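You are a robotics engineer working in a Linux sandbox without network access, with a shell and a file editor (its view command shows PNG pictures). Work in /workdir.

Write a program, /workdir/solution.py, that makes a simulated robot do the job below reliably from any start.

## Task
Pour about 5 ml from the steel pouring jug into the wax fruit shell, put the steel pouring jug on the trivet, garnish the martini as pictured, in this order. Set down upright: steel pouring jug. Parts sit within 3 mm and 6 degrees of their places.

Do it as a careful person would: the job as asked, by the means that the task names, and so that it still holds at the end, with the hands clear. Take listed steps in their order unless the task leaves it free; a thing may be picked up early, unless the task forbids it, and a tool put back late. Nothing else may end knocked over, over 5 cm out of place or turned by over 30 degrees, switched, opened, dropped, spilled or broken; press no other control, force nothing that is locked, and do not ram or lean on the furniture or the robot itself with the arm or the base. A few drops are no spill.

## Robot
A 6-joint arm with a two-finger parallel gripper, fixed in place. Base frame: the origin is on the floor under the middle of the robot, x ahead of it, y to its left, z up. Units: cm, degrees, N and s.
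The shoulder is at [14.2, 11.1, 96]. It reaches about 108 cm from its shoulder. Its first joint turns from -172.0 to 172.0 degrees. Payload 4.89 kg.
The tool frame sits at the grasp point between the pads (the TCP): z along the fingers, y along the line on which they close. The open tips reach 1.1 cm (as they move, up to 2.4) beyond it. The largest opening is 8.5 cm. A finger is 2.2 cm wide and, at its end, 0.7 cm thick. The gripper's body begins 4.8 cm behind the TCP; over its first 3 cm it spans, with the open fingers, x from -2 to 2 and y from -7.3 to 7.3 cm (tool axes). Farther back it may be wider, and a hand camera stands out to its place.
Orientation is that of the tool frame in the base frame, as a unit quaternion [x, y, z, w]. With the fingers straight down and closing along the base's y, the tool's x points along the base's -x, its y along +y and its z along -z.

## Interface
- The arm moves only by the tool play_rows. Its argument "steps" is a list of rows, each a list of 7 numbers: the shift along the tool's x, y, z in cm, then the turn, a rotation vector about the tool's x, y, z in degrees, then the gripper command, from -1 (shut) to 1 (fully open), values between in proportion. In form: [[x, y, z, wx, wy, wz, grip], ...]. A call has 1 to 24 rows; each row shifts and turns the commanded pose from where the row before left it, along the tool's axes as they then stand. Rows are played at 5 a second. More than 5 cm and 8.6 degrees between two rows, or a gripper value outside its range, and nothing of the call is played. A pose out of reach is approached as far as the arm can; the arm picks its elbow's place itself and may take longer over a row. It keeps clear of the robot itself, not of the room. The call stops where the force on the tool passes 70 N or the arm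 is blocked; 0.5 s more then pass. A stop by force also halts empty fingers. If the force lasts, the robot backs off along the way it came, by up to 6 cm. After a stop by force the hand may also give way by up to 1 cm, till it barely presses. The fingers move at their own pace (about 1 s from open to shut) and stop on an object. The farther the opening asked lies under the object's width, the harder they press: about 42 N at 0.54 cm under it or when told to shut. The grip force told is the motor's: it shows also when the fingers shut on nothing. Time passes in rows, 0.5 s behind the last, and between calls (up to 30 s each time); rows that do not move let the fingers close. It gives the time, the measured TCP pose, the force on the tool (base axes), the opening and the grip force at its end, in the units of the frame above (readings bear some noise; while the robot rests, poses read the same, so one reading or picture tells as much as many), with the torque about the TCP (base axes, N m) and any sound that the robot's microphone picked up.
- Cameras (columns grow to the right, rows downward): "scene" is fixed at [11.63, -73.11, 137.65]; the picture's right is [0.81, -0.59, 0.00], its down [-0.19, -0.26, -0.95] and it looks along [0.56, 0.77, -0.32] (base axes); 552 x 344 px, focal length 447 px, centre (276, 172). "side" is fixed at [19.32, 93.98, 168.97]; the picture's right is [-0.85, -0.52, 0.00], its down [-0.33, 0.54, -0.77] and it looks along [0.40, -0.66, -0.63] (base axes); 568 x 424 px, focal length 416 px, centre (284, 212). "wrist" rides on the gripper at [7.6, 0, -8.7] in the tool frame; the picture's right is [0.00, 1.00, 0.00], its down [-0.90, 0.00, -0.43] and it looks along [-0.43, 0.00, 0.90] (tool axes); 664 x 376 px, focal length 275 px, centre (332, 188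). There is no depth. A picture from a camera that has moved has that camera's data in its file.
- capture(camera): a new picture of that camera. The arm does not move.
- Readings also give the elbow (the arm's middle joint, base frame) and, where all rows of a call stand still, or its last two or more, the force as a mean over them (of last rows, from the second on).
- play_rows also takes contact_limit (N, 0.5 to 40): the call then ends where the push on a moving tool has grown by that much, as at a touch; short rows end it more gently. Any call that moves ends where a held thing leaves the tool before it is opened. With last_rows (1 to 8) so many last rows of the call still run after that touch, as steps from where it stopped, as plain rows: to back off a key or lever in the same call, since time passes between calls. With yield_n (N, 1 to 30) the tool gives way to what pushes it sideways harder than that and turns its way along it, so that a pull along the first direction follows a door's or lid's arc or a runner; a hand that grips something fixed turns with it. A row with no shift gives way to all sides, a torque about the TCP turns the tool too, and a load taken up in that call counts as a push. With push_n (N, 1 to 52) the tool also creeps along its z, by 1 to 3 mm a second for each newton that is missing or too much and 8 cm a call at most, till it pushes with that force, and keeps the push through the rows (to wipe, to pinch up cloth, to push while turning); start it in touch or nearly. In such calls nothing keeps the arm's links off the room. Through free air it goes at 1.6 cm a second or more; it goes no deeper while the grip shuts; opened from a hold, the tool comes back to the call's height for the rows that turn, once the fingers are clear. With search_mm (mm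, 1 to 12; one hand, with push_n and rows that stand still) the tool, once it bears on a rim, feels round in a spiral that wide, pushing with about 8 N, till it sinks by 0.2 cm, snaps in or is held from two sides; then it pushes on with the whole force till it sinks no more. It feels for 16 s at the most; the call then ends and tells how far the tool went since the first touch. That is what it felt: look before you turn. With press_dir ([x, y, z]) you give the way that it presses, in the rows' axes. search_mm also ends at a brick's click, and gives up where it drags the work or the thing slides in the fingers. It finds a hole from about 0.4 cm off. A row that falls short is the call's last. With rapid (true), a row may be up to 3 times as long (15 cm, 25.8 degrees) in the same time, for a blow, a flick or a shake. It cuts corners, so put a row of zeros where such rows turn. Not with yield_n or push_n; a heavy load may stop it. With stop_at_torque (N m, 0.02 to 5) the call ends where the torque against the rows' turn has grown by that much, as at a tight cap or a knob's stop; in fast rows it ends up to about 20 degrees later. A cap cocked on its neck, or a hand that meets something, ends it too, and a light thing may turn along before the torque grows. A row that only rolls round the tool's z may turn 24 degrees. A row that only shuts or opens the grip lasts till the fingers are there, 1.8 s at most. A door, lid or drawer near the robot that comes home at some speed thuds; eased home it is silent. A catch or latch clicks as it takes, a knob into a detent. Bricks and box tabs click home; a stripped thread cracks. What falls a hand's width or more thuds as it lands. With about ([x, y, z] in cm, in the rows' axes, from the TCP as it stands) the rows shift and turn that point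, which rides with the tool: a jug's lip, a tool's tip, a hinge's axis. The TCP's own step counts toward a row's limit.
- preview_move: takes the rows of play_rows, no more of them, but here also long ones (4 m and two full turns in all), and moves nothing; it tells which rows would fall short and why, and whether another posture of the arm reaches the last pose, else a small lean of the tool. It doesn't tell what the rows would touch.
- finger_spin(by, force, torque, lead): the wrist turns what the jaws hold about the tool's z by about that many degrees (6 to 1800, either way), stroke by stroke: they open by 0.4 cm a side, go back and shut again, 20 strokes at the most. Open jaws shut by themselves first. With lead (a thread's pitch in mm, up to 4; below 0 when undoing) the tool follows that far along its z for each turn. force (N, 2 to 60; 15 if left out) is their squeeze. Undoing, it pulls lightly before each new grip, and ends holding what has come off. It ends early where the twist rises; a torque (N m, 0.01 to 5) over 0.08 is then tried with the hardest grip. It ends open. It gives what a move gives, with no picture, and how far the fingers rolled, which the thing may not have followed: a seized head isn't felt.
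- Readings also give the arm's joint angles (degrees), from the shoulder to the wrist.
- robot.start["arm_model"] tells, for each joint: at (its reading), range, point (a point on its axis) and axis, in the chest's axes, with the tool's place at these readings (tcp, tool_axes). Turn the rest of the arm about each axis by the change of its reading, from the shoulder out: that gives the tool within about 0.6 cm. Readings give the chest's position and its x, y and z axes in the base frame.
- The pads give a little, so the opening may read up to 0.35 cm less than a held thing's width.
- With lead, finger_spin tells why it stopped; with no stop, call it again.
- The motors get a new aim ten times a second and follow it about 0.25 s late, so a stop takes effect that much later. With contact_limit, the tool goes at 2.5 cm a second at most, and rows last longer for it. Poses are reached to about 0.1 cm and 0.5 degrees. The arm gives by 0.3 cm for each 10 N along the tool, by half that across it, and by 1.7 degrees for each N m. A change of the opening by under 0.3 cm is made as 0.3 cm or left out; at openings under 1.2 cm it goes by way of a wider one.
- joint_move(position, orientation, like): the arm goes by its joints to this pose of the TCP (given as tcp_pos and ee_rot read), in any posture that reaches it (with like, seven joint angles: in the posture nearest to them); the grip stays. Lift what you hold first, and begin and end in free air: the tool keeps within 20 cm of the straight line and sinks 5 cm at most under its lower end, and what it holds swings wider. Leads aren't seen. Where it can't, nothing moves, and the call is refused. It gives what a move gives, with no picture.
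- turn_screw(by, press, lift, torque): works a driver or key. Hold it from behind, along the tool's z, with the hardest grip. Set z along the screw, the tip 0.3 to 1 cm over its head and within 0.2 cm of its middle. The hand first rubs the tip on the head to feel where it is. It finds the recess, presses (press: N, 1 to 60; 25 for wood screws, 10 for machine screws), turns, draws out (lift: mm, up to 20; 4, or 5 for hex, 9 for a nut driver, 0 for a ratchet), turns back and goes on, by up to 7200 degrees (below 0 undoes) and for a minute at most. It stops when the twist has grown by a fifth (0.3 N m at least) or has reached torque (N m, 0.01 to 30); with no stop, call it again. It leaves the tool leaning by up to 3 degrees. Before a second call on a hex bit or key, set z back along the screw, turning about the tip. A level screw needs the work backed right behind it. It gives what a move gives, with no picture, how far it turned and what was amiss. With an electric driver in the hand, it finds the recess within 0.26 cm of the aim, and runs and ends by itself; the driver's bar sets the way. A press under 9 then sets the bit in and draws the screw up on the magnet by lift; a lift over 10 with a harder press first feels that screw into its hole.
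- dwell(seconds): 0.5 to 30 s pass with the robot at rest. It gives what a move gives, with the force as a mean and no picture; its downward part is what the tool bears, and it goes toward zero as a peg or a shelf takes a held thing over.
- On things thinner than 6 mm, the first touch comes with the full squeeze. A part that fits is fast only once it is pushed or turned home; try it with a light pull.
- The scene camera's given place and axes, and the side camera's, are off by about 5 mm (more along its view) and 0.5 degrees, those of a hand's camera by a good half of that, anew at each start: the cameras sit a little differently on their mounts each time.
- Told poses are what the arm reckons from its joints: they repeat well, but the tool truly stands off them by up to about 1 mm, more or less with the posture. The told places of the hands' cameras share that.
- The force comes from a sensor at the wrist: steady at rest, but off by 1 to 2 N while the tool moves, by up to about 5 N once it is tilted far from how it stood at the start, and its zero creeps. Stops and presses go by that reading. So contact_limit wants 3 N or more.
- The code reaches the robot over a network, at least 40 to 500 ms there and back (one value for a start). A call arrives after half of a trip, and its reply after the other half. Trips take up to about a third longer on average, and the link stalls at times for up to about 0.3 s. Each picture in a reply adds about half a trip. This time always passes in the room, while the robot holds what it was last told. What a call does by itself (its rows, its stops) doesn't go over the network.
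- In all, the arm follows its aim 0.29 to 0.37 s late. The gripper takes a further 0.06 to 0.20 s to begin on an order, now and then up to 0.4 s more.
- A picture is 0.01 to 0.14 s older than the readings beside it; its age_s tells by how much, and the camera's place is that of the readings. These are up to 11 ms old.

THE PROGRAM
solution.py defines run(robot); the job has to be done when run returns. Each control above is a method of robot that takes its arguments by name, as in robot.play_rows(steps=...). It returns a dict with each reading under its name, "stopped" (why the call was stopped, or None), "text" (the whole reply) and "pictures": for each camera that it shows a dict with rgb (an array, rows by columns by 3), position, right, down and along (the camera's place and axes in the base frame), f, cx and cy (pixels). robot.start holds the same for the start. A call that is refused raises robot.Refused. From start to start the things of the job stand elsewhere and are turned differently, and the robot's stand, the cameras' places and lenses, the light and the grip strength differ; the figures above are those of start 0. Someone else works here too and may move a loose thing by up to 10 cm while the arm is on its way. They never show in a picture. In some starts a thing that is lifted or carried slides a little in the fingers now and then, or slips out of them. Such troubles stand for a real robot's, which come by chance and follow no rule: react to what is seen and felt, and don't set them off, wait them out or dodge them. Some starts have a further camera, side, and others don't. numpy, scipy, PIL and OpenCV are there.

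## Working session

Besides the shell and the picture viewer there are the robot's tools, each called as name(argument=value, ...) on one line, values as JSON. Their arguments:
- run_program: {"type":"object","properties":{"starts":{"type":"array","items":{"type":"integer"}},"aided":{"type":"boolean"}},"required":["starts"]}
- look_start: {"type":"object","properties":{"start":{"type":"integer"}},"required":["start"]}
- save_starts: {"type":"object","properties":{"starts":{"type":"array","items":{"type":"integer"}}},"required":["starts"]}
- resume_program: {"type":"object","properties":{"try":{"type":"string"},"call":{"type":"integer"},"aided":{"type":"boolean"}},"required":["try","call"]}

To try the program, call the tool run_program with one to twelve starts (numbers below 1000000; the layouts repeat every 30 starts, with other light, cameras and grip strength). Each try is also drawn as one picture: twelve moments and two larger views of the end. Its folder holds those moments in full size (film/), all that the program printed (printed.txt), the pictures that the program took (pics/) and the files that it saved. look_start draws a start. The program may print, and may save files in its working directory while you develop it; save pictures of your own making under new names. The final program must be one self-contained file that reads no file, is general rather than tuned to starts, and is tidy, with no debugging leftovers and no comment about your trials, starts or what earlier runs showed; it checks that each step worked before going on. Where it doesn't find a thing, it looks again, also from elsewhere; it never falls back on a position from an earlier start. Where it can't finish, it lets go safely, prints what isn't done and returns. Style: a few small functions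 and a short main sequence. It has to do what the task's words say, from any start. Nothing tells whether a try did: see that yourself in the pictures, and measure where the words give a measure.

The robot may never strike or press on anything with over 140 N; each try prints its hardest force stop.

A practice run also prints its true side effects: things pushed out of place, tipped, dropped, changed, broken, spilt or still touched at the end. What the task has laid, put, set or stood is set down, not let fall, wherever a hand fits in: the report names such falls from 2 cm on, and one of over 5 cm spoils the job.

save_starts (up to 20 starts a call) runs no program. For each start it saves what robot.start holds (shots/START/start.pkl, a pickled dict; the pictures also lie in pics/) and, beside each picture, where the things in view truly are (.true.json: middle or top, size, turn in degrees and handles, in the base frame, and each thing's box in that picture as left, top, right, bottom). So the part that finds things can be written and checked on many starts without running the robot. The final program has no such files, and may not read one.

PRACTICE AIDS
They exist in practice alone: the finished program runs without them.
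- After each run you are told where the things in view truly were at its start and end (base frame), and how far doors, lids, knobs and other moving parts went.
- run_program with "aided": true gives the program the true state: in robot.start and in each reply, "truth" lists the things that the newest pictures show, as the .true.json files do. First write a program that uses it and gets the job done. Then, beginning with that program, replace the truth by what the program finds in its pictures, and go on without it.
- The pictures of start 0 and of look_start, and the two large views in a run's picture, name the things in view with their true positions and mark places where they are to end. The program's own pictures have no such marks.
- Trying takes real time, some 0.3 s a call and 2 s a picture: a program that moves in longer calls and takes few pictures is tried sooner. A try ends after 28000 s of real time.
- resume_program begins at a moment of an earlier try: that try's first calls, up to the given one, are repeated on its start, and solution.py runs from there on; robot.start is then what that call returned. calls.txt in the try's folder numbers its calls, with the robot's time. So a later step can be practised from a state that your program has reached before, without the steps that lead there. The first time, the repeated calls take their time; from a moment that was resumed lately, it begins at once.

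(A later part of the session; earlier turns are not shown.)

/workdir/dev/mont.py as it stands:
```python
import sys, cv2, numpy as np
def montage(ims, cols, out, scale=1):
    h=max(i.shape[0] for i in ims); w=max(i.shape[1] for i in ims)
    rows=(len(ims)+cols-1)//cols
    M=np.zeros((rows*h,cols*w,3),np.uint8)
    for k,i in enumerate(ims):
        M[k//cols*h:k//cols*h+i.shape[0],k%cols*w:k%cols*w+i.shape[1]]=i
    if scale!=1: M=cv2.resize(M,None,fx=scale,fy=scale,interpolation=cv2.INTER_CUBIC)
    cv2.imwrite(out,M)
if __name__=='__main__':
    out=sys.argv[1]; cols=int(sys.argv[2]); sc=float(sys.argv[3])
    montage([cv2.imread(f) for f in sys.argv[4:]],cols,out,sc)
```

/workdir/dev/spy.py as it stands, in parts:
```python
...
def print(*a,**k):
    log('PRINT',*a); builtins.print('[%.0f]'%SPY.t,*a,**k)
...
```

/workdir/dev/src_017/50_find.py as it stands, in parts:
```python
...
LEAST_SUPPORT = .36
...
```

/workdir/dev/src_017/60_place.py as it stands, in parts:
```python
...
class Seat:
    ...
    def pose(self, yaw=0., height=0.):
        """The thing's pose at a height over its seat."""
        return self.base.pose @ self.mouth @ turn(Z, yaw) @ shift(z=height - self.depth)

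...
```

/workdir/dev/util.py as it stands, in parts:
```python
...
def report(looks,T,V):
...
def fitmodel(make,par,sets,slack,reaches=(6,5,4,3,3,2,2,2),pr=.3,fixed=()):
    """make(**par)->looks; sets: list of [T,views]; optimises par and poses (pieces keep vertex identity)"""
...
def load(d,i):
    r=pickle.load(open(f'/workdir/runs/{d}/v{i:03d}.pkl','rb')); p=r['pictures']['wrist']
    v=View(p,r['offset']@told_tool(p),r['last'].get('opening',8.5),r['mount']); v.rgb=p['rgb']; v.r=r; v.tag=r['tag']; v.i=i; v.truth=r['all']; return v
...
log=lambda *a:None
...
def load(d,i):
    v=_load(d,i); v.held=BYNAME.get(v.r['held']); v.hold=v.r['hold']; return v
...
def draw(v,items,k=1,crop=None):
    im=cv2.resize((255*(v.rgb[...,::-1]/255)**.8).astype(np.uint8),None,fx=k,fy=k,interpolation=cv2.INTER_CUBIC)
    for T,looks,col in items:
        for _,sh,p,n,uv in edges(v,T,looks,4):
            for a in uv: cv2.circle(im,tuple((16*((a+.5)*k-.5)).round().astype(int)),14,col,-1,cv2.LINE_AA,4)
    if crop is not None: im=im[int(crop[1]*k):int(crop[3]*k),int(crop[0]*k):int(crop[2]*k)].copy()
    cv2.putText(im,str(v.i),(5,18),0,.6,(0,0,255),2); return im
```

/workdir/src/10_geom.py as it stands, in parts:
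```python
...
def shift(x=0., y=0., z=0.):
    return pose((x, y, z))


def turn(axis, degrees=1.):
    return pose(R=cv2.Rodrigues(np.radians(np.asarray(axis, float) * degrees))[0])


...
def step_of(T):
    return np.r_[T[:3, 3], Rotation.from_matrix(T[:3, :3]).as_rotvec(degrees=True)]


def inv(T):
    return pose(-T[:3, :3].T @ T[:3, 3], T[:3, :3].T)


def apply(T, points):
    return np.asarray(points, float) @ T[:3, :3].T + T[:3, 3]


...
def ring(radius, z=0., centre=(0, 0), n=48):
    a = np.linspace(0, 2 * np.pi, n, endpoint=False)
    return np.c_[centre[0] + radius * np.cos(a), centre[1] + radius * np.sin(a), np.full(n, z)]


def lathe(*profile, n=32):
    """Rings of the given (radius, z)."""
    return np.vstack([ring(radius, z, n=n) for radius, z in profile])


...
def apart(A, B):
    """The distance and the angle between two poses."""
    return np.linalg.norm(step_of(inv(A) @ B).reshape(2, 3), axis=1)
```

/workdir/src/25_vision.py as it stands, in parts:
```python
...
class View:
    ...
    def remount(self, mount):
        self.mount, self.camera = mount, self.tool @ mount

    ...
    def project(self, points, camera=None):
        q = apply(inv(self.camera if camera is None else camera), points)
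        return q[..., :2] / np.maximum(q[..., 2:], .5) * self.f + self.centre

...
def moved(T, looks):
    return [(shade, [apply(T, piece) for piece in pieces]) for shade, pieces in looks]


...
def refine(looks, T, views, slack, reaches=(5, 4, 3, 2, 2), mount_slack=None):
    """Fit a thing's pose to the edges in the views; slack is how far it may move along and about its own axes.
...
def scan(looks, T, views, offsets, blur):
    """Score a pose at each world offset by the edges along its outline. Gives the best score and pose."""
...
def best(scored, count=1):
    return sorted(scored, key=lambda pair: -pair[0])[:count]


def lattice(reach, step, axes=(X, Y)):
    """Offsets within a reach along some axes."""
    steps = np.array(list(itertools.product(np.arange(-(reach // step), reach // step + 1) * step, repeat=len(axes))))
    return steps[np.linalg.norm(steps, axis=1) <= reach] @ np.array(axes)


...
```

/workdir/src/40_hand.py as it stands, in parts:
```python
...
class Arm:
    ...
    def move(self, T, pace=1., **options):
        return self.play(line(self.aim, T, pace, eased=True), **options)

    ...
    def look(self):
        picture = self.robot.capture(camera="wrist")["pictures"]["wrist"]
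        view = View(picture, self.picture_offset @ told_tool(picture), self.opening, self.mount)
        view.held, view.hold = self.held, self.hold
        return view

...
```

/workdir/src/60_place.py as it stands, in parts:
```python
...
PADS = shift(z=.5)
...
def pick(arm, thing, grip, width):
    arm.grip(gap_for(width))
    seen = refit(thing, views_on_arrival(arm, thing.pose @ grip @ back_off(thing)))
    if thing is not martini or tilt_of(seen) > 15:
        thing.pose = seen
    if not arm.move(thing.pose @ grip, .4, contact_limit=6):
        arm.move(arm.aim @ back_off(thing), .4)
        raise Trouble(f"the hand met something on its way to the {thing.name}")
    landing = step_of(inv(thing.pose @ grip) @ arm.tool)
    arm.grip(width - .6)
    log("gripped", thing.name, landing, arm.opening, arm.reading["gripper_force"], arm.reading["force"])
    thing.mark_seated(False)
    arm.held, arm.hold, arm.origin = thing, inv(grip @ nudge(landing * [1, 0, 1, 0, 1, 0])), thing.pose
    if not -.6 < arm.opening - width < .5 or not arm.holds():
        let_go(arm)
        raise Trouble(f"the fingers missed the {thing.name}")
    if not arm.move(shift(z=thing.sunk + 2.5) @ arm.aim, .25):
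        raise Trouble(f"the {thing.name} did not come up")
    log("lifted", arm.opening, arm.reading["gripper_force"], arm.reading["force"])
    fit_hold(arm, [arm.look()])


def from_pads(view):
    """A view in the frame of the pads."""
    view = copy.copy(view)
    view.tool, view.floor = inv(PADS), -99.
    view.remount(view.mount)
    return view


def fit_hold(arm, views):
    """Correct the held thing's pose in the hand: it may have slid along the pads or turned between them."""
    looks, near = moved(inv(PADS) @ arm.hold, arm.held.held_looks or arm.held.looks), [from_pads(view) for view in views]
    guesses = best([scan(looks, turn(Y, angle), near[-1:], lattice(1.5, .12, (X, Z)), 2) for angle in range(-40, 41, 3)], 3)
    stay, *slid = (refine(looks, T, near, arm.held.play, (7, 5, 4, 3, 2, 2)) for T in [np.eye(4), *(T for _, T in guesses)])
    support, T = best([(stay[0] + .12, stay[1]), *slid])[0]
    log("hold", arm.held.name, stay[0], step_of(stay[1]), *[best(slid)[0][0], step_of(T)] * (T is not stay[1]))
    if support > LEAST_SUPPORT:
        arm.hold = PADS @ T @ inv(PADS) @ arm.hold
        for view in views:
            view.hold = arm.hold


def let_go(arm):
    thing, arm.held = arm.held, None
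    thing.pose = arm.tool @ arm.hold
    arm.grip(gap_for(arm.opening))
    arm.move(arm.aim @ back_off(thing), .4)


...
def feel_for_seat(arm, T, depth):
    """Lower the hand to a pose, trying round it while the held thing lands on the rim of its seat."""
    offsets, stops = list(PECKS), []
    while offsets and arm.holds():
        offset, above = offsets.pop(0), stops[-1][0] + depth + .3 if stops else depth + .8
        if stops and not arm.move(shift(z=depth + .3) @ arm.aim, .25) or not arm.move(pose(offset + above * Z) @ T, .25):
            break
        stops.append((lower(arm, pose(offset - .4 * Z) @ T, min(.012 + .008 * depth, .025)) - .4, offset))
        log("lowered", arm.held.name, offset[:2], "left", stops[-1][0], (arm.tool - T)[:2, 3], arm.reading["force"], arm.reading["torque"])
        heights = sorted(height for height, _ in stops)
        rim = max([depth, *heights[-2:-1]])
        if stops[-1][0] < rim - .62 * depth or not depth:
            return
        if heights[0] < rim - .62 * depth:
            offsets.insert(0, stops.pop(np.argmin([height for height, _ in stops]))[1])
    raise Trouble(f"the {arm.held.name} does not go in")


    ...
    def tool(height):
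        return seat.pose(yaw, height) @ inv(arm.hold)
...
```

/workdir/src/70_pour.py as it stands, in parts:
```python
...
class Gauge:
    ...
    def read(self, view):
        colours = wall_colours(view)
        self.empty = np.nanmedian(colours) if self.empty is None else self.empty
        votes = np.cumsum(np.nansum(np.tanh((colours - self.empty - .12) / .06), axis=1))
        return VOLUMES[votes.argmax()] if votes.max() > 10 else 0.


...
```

```bash
cd /workdir && python - <<'E'
s=open('src/60_place.py').read()
a=s.index('def fit_hold'); b=s.index('def let_go')
s=s[:a]+'''def seen_slide(arm, views, guess=np.eye(4)):
    """The support and the size of the held thing's slide since it was last seen, in the frame of the pads."""
    return refine(moved(arm.sight, arm.held.held_looks or arm.held.looks), guess, views, arm.held.play, (7, 5, 4, 3, 2, 2))


def fit_hold(arm, views):
    """Correct the held thing's pose in the hand: it may have slid down or, if it is heavy, turned between the pads."""
    looks, near = moved(arm.sight, arm.held.held_looks or arm.held.looks), [from_pads(view) for view in views]
    angles, axes = (range(-45, 46, 3), (X, Z)) if arm.held.held_looks else ([0], [arm.sight[:3, 2]])
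    guesses = best([scan(looks, turn(Y, angle), near[-1:], lattice(1.5, .12, axes), 2) for angle in angles], 3)
    stay, *slid = (seen_slide(arm, near, T) for T in [np.eye(4), *(T for _, T in guesses)])
    support, T = best([(stay[0] + .12, stay[1]), *slid])[0]
    way, angle = apart(arm.sight, T @ arm.sight)
    log("hold", arm.held.name, stay[0], step_of(inv(arm.sight) @ stay[1] @ arm.sight), *[best(slid)[0][0], step_of(inv(arm.sight) @ T @ arm.sight)] * (T is not stay[1]), "TAKEN" * int(support > LEAST_SUPPORT and (way > .2 or angle > 3)))
    if support > LEAST_SUPPORT and (way > .2 or angle > 3):
        arm.sight, arm.hold = T @ arm.sight, PADS @ T @ inv(PADS) @ arm.hold
        for view in views:
            view.hold = arm.hold


'''+s[b:]
s=s.replace('''    if not arm.move(shift(z=thing.sunk + 2.5) @ arm.aim, .25):''','''    arm.sight = inv(PADS) @ arm.hold
    arm.sight = seen_slide(arm, [from_pads(arm.look())])[1] @ arm.sight
    log("sight", step_of(inv(arm.hold) @ PADS @ arm.sight))
    if not arm.move(shift(z=thing.sunk + 2.5) @ arm.aim, .25):''')
s=s.replace("or not arm.move(pose(offset + above * Z) @ T, .25):","or not arm.move(pose(offset + above * Z) @ T, .25, contact_limit=6):")
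open('src/60_place.py','w').write(s)
E
cat > dev/c9.py <<'E'
exec(open('dev/util.py').read())
np.set_printoptions(precision=2,suppress=True)
C=pickle.load(open('dev/cal.pkl','rb'))
class A: pass
for d in sys.argv[1:]:
    print(d)
    for pk,lf,hv in C[d]['sets']:
            V=[load(d,i) for i in [lf]+hv]
            for v in V: v.remount(C[d]['mount'])
            a=A(); a.held=V[-1].held; a.hold=V[-1].hold; th=a.held
            if th is None: continue
            out=[]; log=lambda *x: out.append(x)
            a.sight=inv(PADS)@a.hold; a.sight=seen_slide(a,[from_pads(V[0])])[1]@a.sight
            h0=a.hold; t0=time.time(); fit_hold(a,V[1:]); dt=time.time()-t0
            def true(v):
                t={x['name']:x for x in v.r.get('truth',[])}.get(th.name)
                return apply(inv(v.tool@h0),t['centre']) if t else np.full(3,np.nan)
            x=out[0]
            print(hv[-1],th.name.split()[-2][:5],'%.2f'%x[2],x[3],*(['SLID %.2f'%x[4],x[5]] if len(x)>5 else []),x[-1],'true',(true(V[-1])-true(V[0])).round(1))
E
(OMP_NUM_THREADS=1 python dev/c9.py 017_start0 017_start5 > /tmp/a & OMP_NUM_THREADS=1 python dev/c9.py 017_start12 017_start4 > /tmp/b; wait); cat /tmp/a /tmp/b | sed 's/  */ /g;s/\[ /[/g;s/\b0\././g'
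```

```text
017_start0
67 marti .62 [.09 .01 -.01 .01 -.56 .04] true [-. -. -.1]
76 marti .75 [.01 -.04 -.03 .01 -.1 -.01] true [. . -.1]
87 marti .72 [-.03 -.08 -.04 .05 .37 .03] true [-.1 . -.1]
101 glass .62 [-.04 .02 -.08 -.09 -.2 .01] true [. . .]
132 cream .72 [.08 -.04 .08 .07 -.27 .16] true [-.1 -. . ]
146 jasmi .52 [-. -.01 .02 -.13 1.11 .23] true [. . .1]
158 name .28 [. -.05 .01 .04 -.17 -.6 ] true [.1 . -.1]
166 name .42 [-.02 -.04 .02 -.33 -.08 -.24] true [. -. -.]
177 name .23 [. -.02 -. -.14 -.04 .11] true [. -. -.]
186 wax .60 [.04 .13 -.01 1.04 -.27 . ] true [. -. .]
196 wax .50 [.07 .1 -.01 .71 -.61 .01] true [. -.1 -. ]
206 wax .51 [.05 .03 -.01 .28 -.39 . ] true [. -. .]
215 lime .40 [.02 -. -.01 -.01 -.17 . ] true [. -.1 . ]
224 lime .51 [-.03 -.02 -.1 -.09 .16 -.06] true [-.1 . -. ]
233 lime .42 [.02 .02 -.03 .08 -.18 -.07] true [. .1 .1]
242 fruit .78 [.05 .06 -.07 .63 -.39 .08] true [-.1 . . ]
251 fruit .75 [.04 .04 -.06 .41 -.43 .02] true [. -.1 . ]
260 fruit .77 [.06 .07 -.09 .69 -.61 .1 ] true [. .1 -. ]
017_start5
158 marti .26 [.03 -.34 .04 -3.39 -.1 -.04] SLID .69 [.39 1.37 -.83 1.59 -.39 -.05] TAKEN true [.1 . -.4]
172 marti .39 [-.15 .16 .18 1.22 1.22 .01] SLID .79 [-2.18 2.05 .78 26.86 27.7 -.09] TAKEN true [1.6 -1.5 -.7]
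186 marti .39 [-.02 .21 -.06 3.08 .78 -.04] SLID .62 [.3 -.54 -.41 5.11 3.37 .06] TAKEN true [.2 -.2 -.1]
196 glass .67 [.05 .09 -.08 .46 .05 .05] true [. -. .]
210 cream .69 [.01 -.01 .1 -1.35 -2.25 .43] true [. -.1 . ]
227 jasmi .59 [.02 -.01 -.03 -.25 -.51 .19] true [-.1 -. -.1]
240 name .84 [.16 .01 .06 .23 -1.18 .02] true [. . -.3]
249 name .67 [.03 -.03 -.01 -.24 -.09 .1 ] true [. -. .]
257 name .63 [.08 -.03 .01 -.22 -.54 .14] true [-. -. .]
266 name .74 [.12 -. .03 .08 -.92 .1 ] true [-. -. .]
275 name .67 [.16 .02 .06 .32 -1.24 .02] true [.1 . -. ]
284 name .62 [.09 -. .01 .12 -.69 .11] SLID .75 [.32 -.01 .29 .07 -2.41 .13] TAKEN true [. -.1 . ]
017_start12
107 marti .58 [.21 .12 -.08 -.08 -.7 -.02] SLID .72 [1.37 1.27 -.32 1.13 -1.82 -.02] TAKEN true [. -.1 . ]
117 marti .61 [.09 .25 -.1 .39 -.36 .16] SLID .76 [.83 1.43 -.32 .94 -.69 .04] TAKEN true [. -. .]
127 marti .63 [-.03 .13 -.01 -1.17 1.09 .12] true [. . -.]
150 cream .57 [-.01 .03 .05 -.44 -.22 -.08] true [. -. -.]
163 jasmi .56 [-.05 .01 .07 -.12 1.19 .13] true [. -.1 . ]
173 jasmi .45 [-.04 .01 .07 .01 .64 .05] true [. . .1]
183 jasmi .52 [.01 . -.03 -.03 1.15 -.08] true [.1 -. . ]
197 name .81 [.18 -.01 .01 -.07 -1.46 .02] true [-.1 . -. ]
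208 name .75 [.22 -.01 .02 -.11 -1.83 .05] TAKEN true [. -. -.]
222 wax .46 [.02 .05 -.01 .43 -.15 . ] true [-. . .]
233 wax .54 [-. -.01 -.02 -.19 -.23 .06] true [-. -. -.]
244 wax .47 [. .03 -.01 .1 -.07 .02] true [-. . -.]
255 wax .48 [. -. -.01 -.02 -.04 .01] true [.1 -. . ]
266 wax .47 [-. .02 -.01 -. .02 . ] true [-.1 . -. ]
277 wax .49 [-. .14 -.01 1.18 -.1 .04] true [-. -. -.]
288 wax .51 [-. .09 -.01 .81 -.12 .05] true [.1 .1 .1]
299 wax .51 [-.01 .04 -.01 .27 -.13 .04] true [-. .1 -. ]
310 wax .51 [-. .03 -.01 .24 -.15 .04] true [-. . .]
320 lime .32 [-. -.02 -.01 -.14 .05 .07] true [.2 -.1 . ]
329 lime .36 [.01 -.01 . -.07 -.08 .06] true [-. . .]
338 lime .39 [-.01 -.02 -.02 -.11 .11 .07] true [-.1 -. -. ]
017_start4
75 marti .53 [.08 -.31 -.13 -.77 -.34 -.19] SLID .67 [-.18 .23 -.04 -.44 -.4 -.16] TAKEN true [-.2 . . ]
84 marti .62 [-.09 .14 .07 1.62 .7 -.05] true [-.1 . .1]
100 glass .64 [-.01 .06 .04 .68 -.24 .01] true [-. -.1 . ]
109 glass .67 [-.03 .05 .03 .57 .04 .04] true [-. -.1 -. ]
122 cream .72 [.12 -.02 .13 .56 .6 .09] true [. -.1 .1]
135 jasmi .51 [-.08 .11 .04 1.88 .94 -.08] true [. -. .]
147 name .59 [-.02 .04 .01 .55 .12 -.01] true [-. -.1 -. ]
157 name .54 [.16 -.05 .02 -.29 -1.03 .29] true [. .1 -.1]
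167 name .42 [-.18 .02 .01 .26 1.84 .06] true [. -.1 . ]
175 name .38 [-.02 -.01 .01 .01 .04 .05] true [-. -. .1]
183 name .41 [-.1 -.01 .01 -.09 -.07 .09] true [. -. .]
190 name .57 [-.05 -.01 .02 .22 .39 .29] true [. . -.1]
196 name .62 [-.01 -.01 .01 .15 -.16 .16] true [. -. -.]
204 name .42 [-.01 -.01 . -.1 -.09 .08] true [-. -.1 . ]
220 name .56 [-.02 .02 -. .13 .23 .18] true [.1 -. -. ]
228 wax .32 [-.03 -.07 -.02 -.4 .13 -. ] true [-. . -.]
236 wax .30 [-.04 -.1 -.02 -.63 .2 . ] true [-. . .1]
244 wax .25 [-.01 -.05 -.01 -.18 .01 . ] true [-.1 . .1]
253 lime .43 [.03 -. . -.02 -.14 -.04] true [-.1 . . ]
262 lime .40 [-.01 -.01 -.02 .01 -.05 -.02] true [-. -.1 .1]
271 lime .39 [-.01 -. -.02 .04 -.08 -.01] true [. -.1 . ]
```

```bash
cd /workdir && cat > dev/c10.py <<'E'
exec(open('dev/util.py').read())
C=pickle.load(open('dev/cal.pkl','rb'))
class A: pass
ims=[]
for d,lf,hv in (('017_start12',104,[105,106,107]),('017_start5',156,[157,158]),('017_start4',72,[73,74,75])):
    V=[load(d,i) for i in [lf]+hv]
    for v in V: v.remount(C[d]['mount'])
    a=A(); a.held=V[-1].held; a.hold=V[-1].hold; th=a.held
    a.sight=inv(PADS)@a.hold; a.sight=seen_slide(a,[from_pads(V[0])])[1]@a.sight; s0=a.sight
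    fit_hold(a,V[1:])
    for v in V[:1]+V[-2:]:
        ims.append(draw(v,[(v.tool@PADS@s0,th.held_looks,(0,255,255)),(v.tool@PADS@a.sight,th.held_looks,(0,0,255))],1.3,(130,0,530,376)))
montage(ims,3,'dev/m.png',1)
E
python dev/c10.py
```

```text
(no output)
```

View /workdir/dev/m.png

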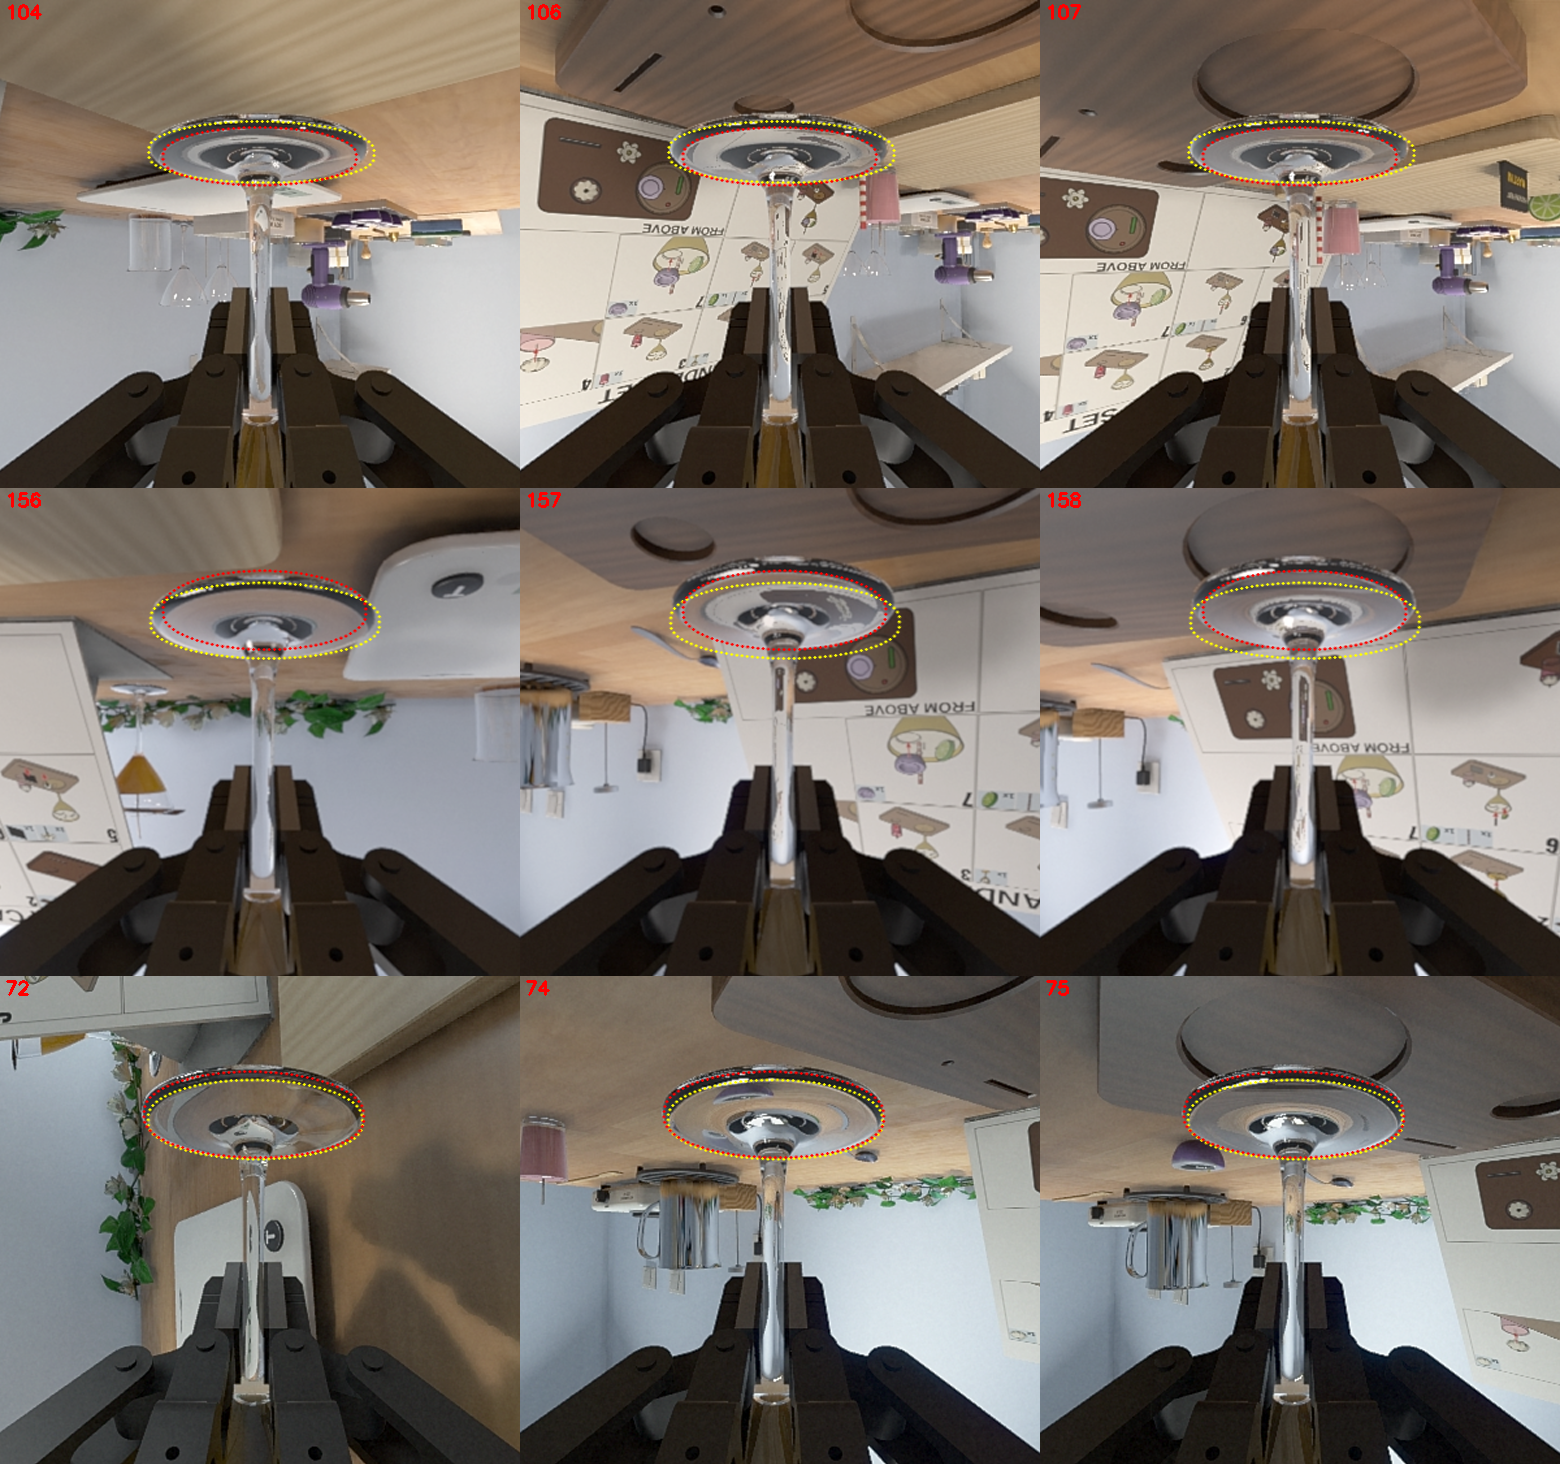

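```bash
cd /workdir && cat > dev/c10.py <<'E'
exec(open('dev/util.py').read())
C=pickle.load(open('dev/cal.pkl','rb'))
ims=[]
for d,i in (('017_start12',107),('017_start5',156),('017_start4',84),('017_start0',76),('017_start0',87),('017_start5',183)):
    v=load(d,i); v.remount(C[d]['mount']); T=v.tool@v.hold
    c=v.project(T[:3,3])
    ims.append(draw(v,[(T,[('dark',[ring(3.7,0,n=64)])],(0,255,255)),(T,[('dark',[ring(3.5,.35,n=64)])],(0,0,255))],3,(c[0]-110,max(0,c[1]-55),c[0]+110,max(0,c[1]-55)+100)))
montage(ims,2,'dev/m.png',1)
E
python dev/c10.py
```

```text
(no output)
```

View /workdir/dev/m.png

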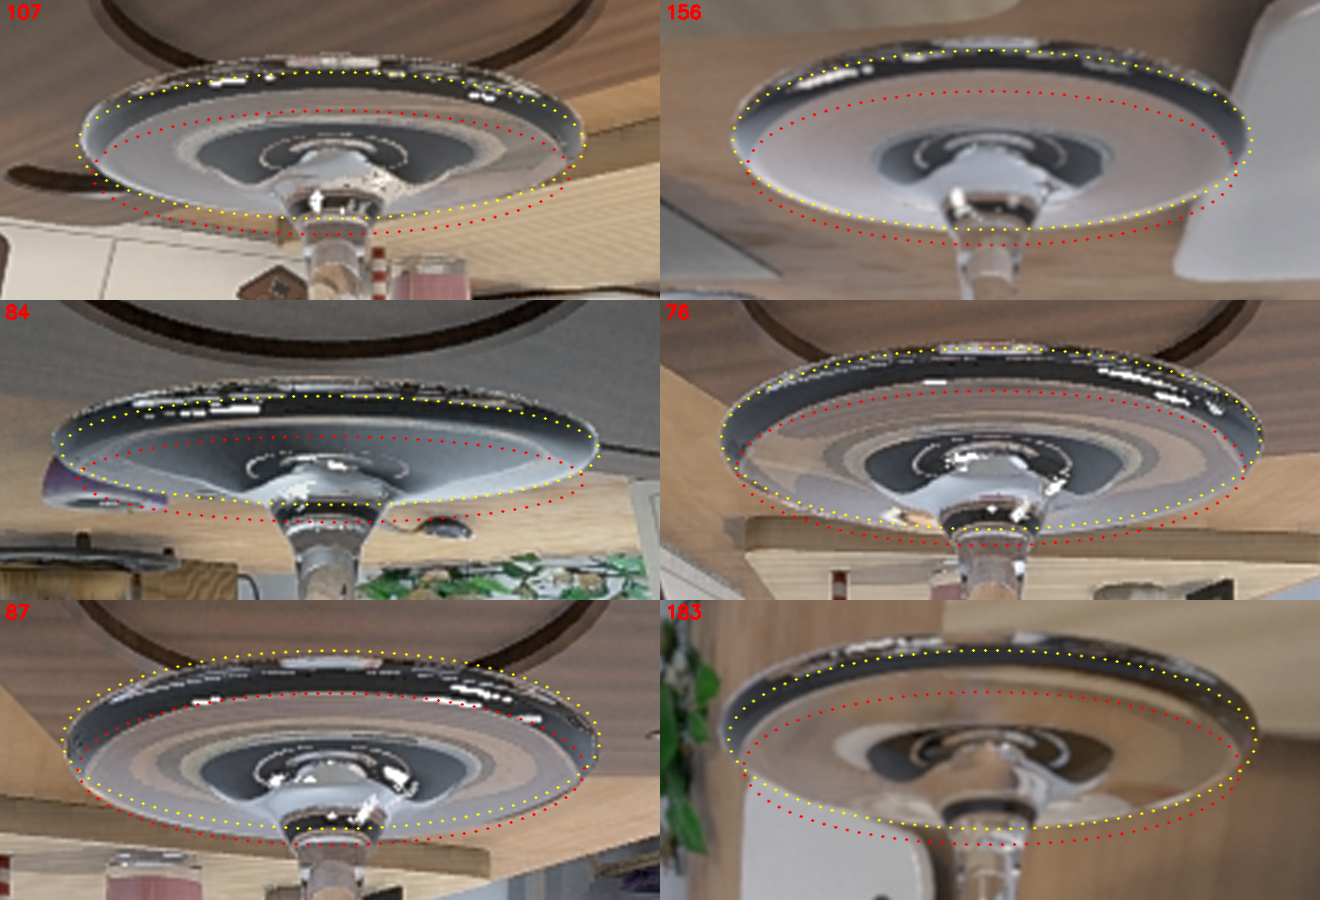

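```bash
cd /workdir && cat > dev/c10.py <<'E'
exec(open('dev/util.py').read())
C=pickle.load(open('dev/cal.pkl','rb'))
sets=[]
for d,ids in (('017_start12',[104,105,106,107]),('017_start12',[124,125,126,127]),('017_start5',[156]),('017_start4',[82,83,84]),('017_start0',[73,74,75,76]),('017_start0',[84,85,86,87])):
    V=[load(d,i) for i in ids]
    for v in V: v.remount(C[d]['mount'])
    h=V[0].hold; V=[from_pads(v) for v in V]
    L=[('light',[ring(3.55,.3,n=64)]),('±light',[lathe((3.7,0),(3.7,.2),n=64)])]
    T=scan(L,inv(PADS)@h,V,lattice(.5,.04,(h[:3,2],)),1.5)[1]
    sets.append([T,V]); print(step_of(inv(h)@PADS@T))
def make(r=3.55,z=.3,zt=.2): return [('light',[ring(r,z,n=64)]),('±light',[lathe((3.7,0),(3.7,zt),n=64)])]
p=fitmodel(make,dict(r=3.55,z=.3,zt=.2),sets,[.1,.1,.2,.3,.3,0],(3,3,2,2,2,2))
ims=[]
for T,V in sets:
    v=V[-1]; c=v.project(T[:3,3]); L=make(**p); report(L,T,V)
    ims.append(draw(v,[(T,L[:1],(0,255,255)),(T,L[1:],(0,0,255))],3,(c[0]-110,max(0,c[1]-55),c[0]+110,max(0,c[1]-55)+100)))
montage(ims,2,'dev/m.png',1)
E
python dev/c10.py
```

```text
[-0.  -0.  -0.2  0.   0.   0. ]
[0.   0.   0.04 0.   0.   0.  ]
[ 0.   -0.   -0.16  0.    0.    0.  ]
[ 0.    0.   -0.16  0.    0.    0.  ]
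[ 0.    0.   -0.04  0.    0.    0.  ]
[-0.   -0.    0.04  0.    0.    0.  ]
{'r': 3.399, 'z': 0.238, 'zt': 0.156} support 0.70
    [ 0.134  0.13  -0.031  0.146 -0.135 -0.   ]
    [ 0.087  0.237 -0.032  0.538 -0.146 -0.   ]
    [ 0.005  0.005  0.028  0.367 -0.101  0.   ]
    [-0.089  0.061  0.048  0.072  0.316  0.   ]
    [-0.018 -0.089 -0.017 -0.514  0.159 -0.   ]
    [ 0.022 -0.187 -0.028 -0.647  0.067  0.   ]
    light at [-0.   -0.    0.24] shift [ 0.202  0.223 -0.074] grow 0.042 support 0.65 rms 0.22
    ±light at [ 0.   -0.    0.08] shift [-0.019 -0.021  0.003] grow -0.007 support 0.65 rms 0.29
    light at [-0.   -0.    0.24] shift [ 0.089  0.136 -0.036] grow 0.023 support 0.62 rms 0.21
    ±light at [ 0.   -0.    0.08] shift [ 0.026  0.047 -0.018] grow 0.008 support 0.64 rms 0.26
    light at [-0.   -0.    0.24] shift [ 0.11   0.342 -0.125] grow 0.054 support 0.77 rms 0.24
    ±light at [ 0.   -0.    0.08] shift [ 0.003  0.052 -0.014] grow 0.003 support 0.69 rms 0.24
    light at [-0.   -0.    0.24] shift [-0.239  0.46   0.092] grow -0.042 support 0.77 rms 0.19
    ±light at [ 0.   -0.    0.08] shift [ 0.096 -0.229 -0.05 ] grow 0.030 support 0.70 rms 0.27
    light at [-0.   -0.    0.24] shift [-0.039 -0.145 -0.05 ] grow 0.022 support 0.74 rms 0.27
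    ±light at [ 0.   -0.    0.08] shift [0.005 0.016 0.005] grow -0.004 support 0.79 rms 0.27
    light at [-0.   -0.    0.24] shift [-0.006 -0.136 -0.04 ] grow 0.022 support 0.66 rms 0.26
    ±light at [ 0.   -0.    0.08] shift [0.001 0.042 0.015] grow -0.011 support 0.71 rms 0.26
```

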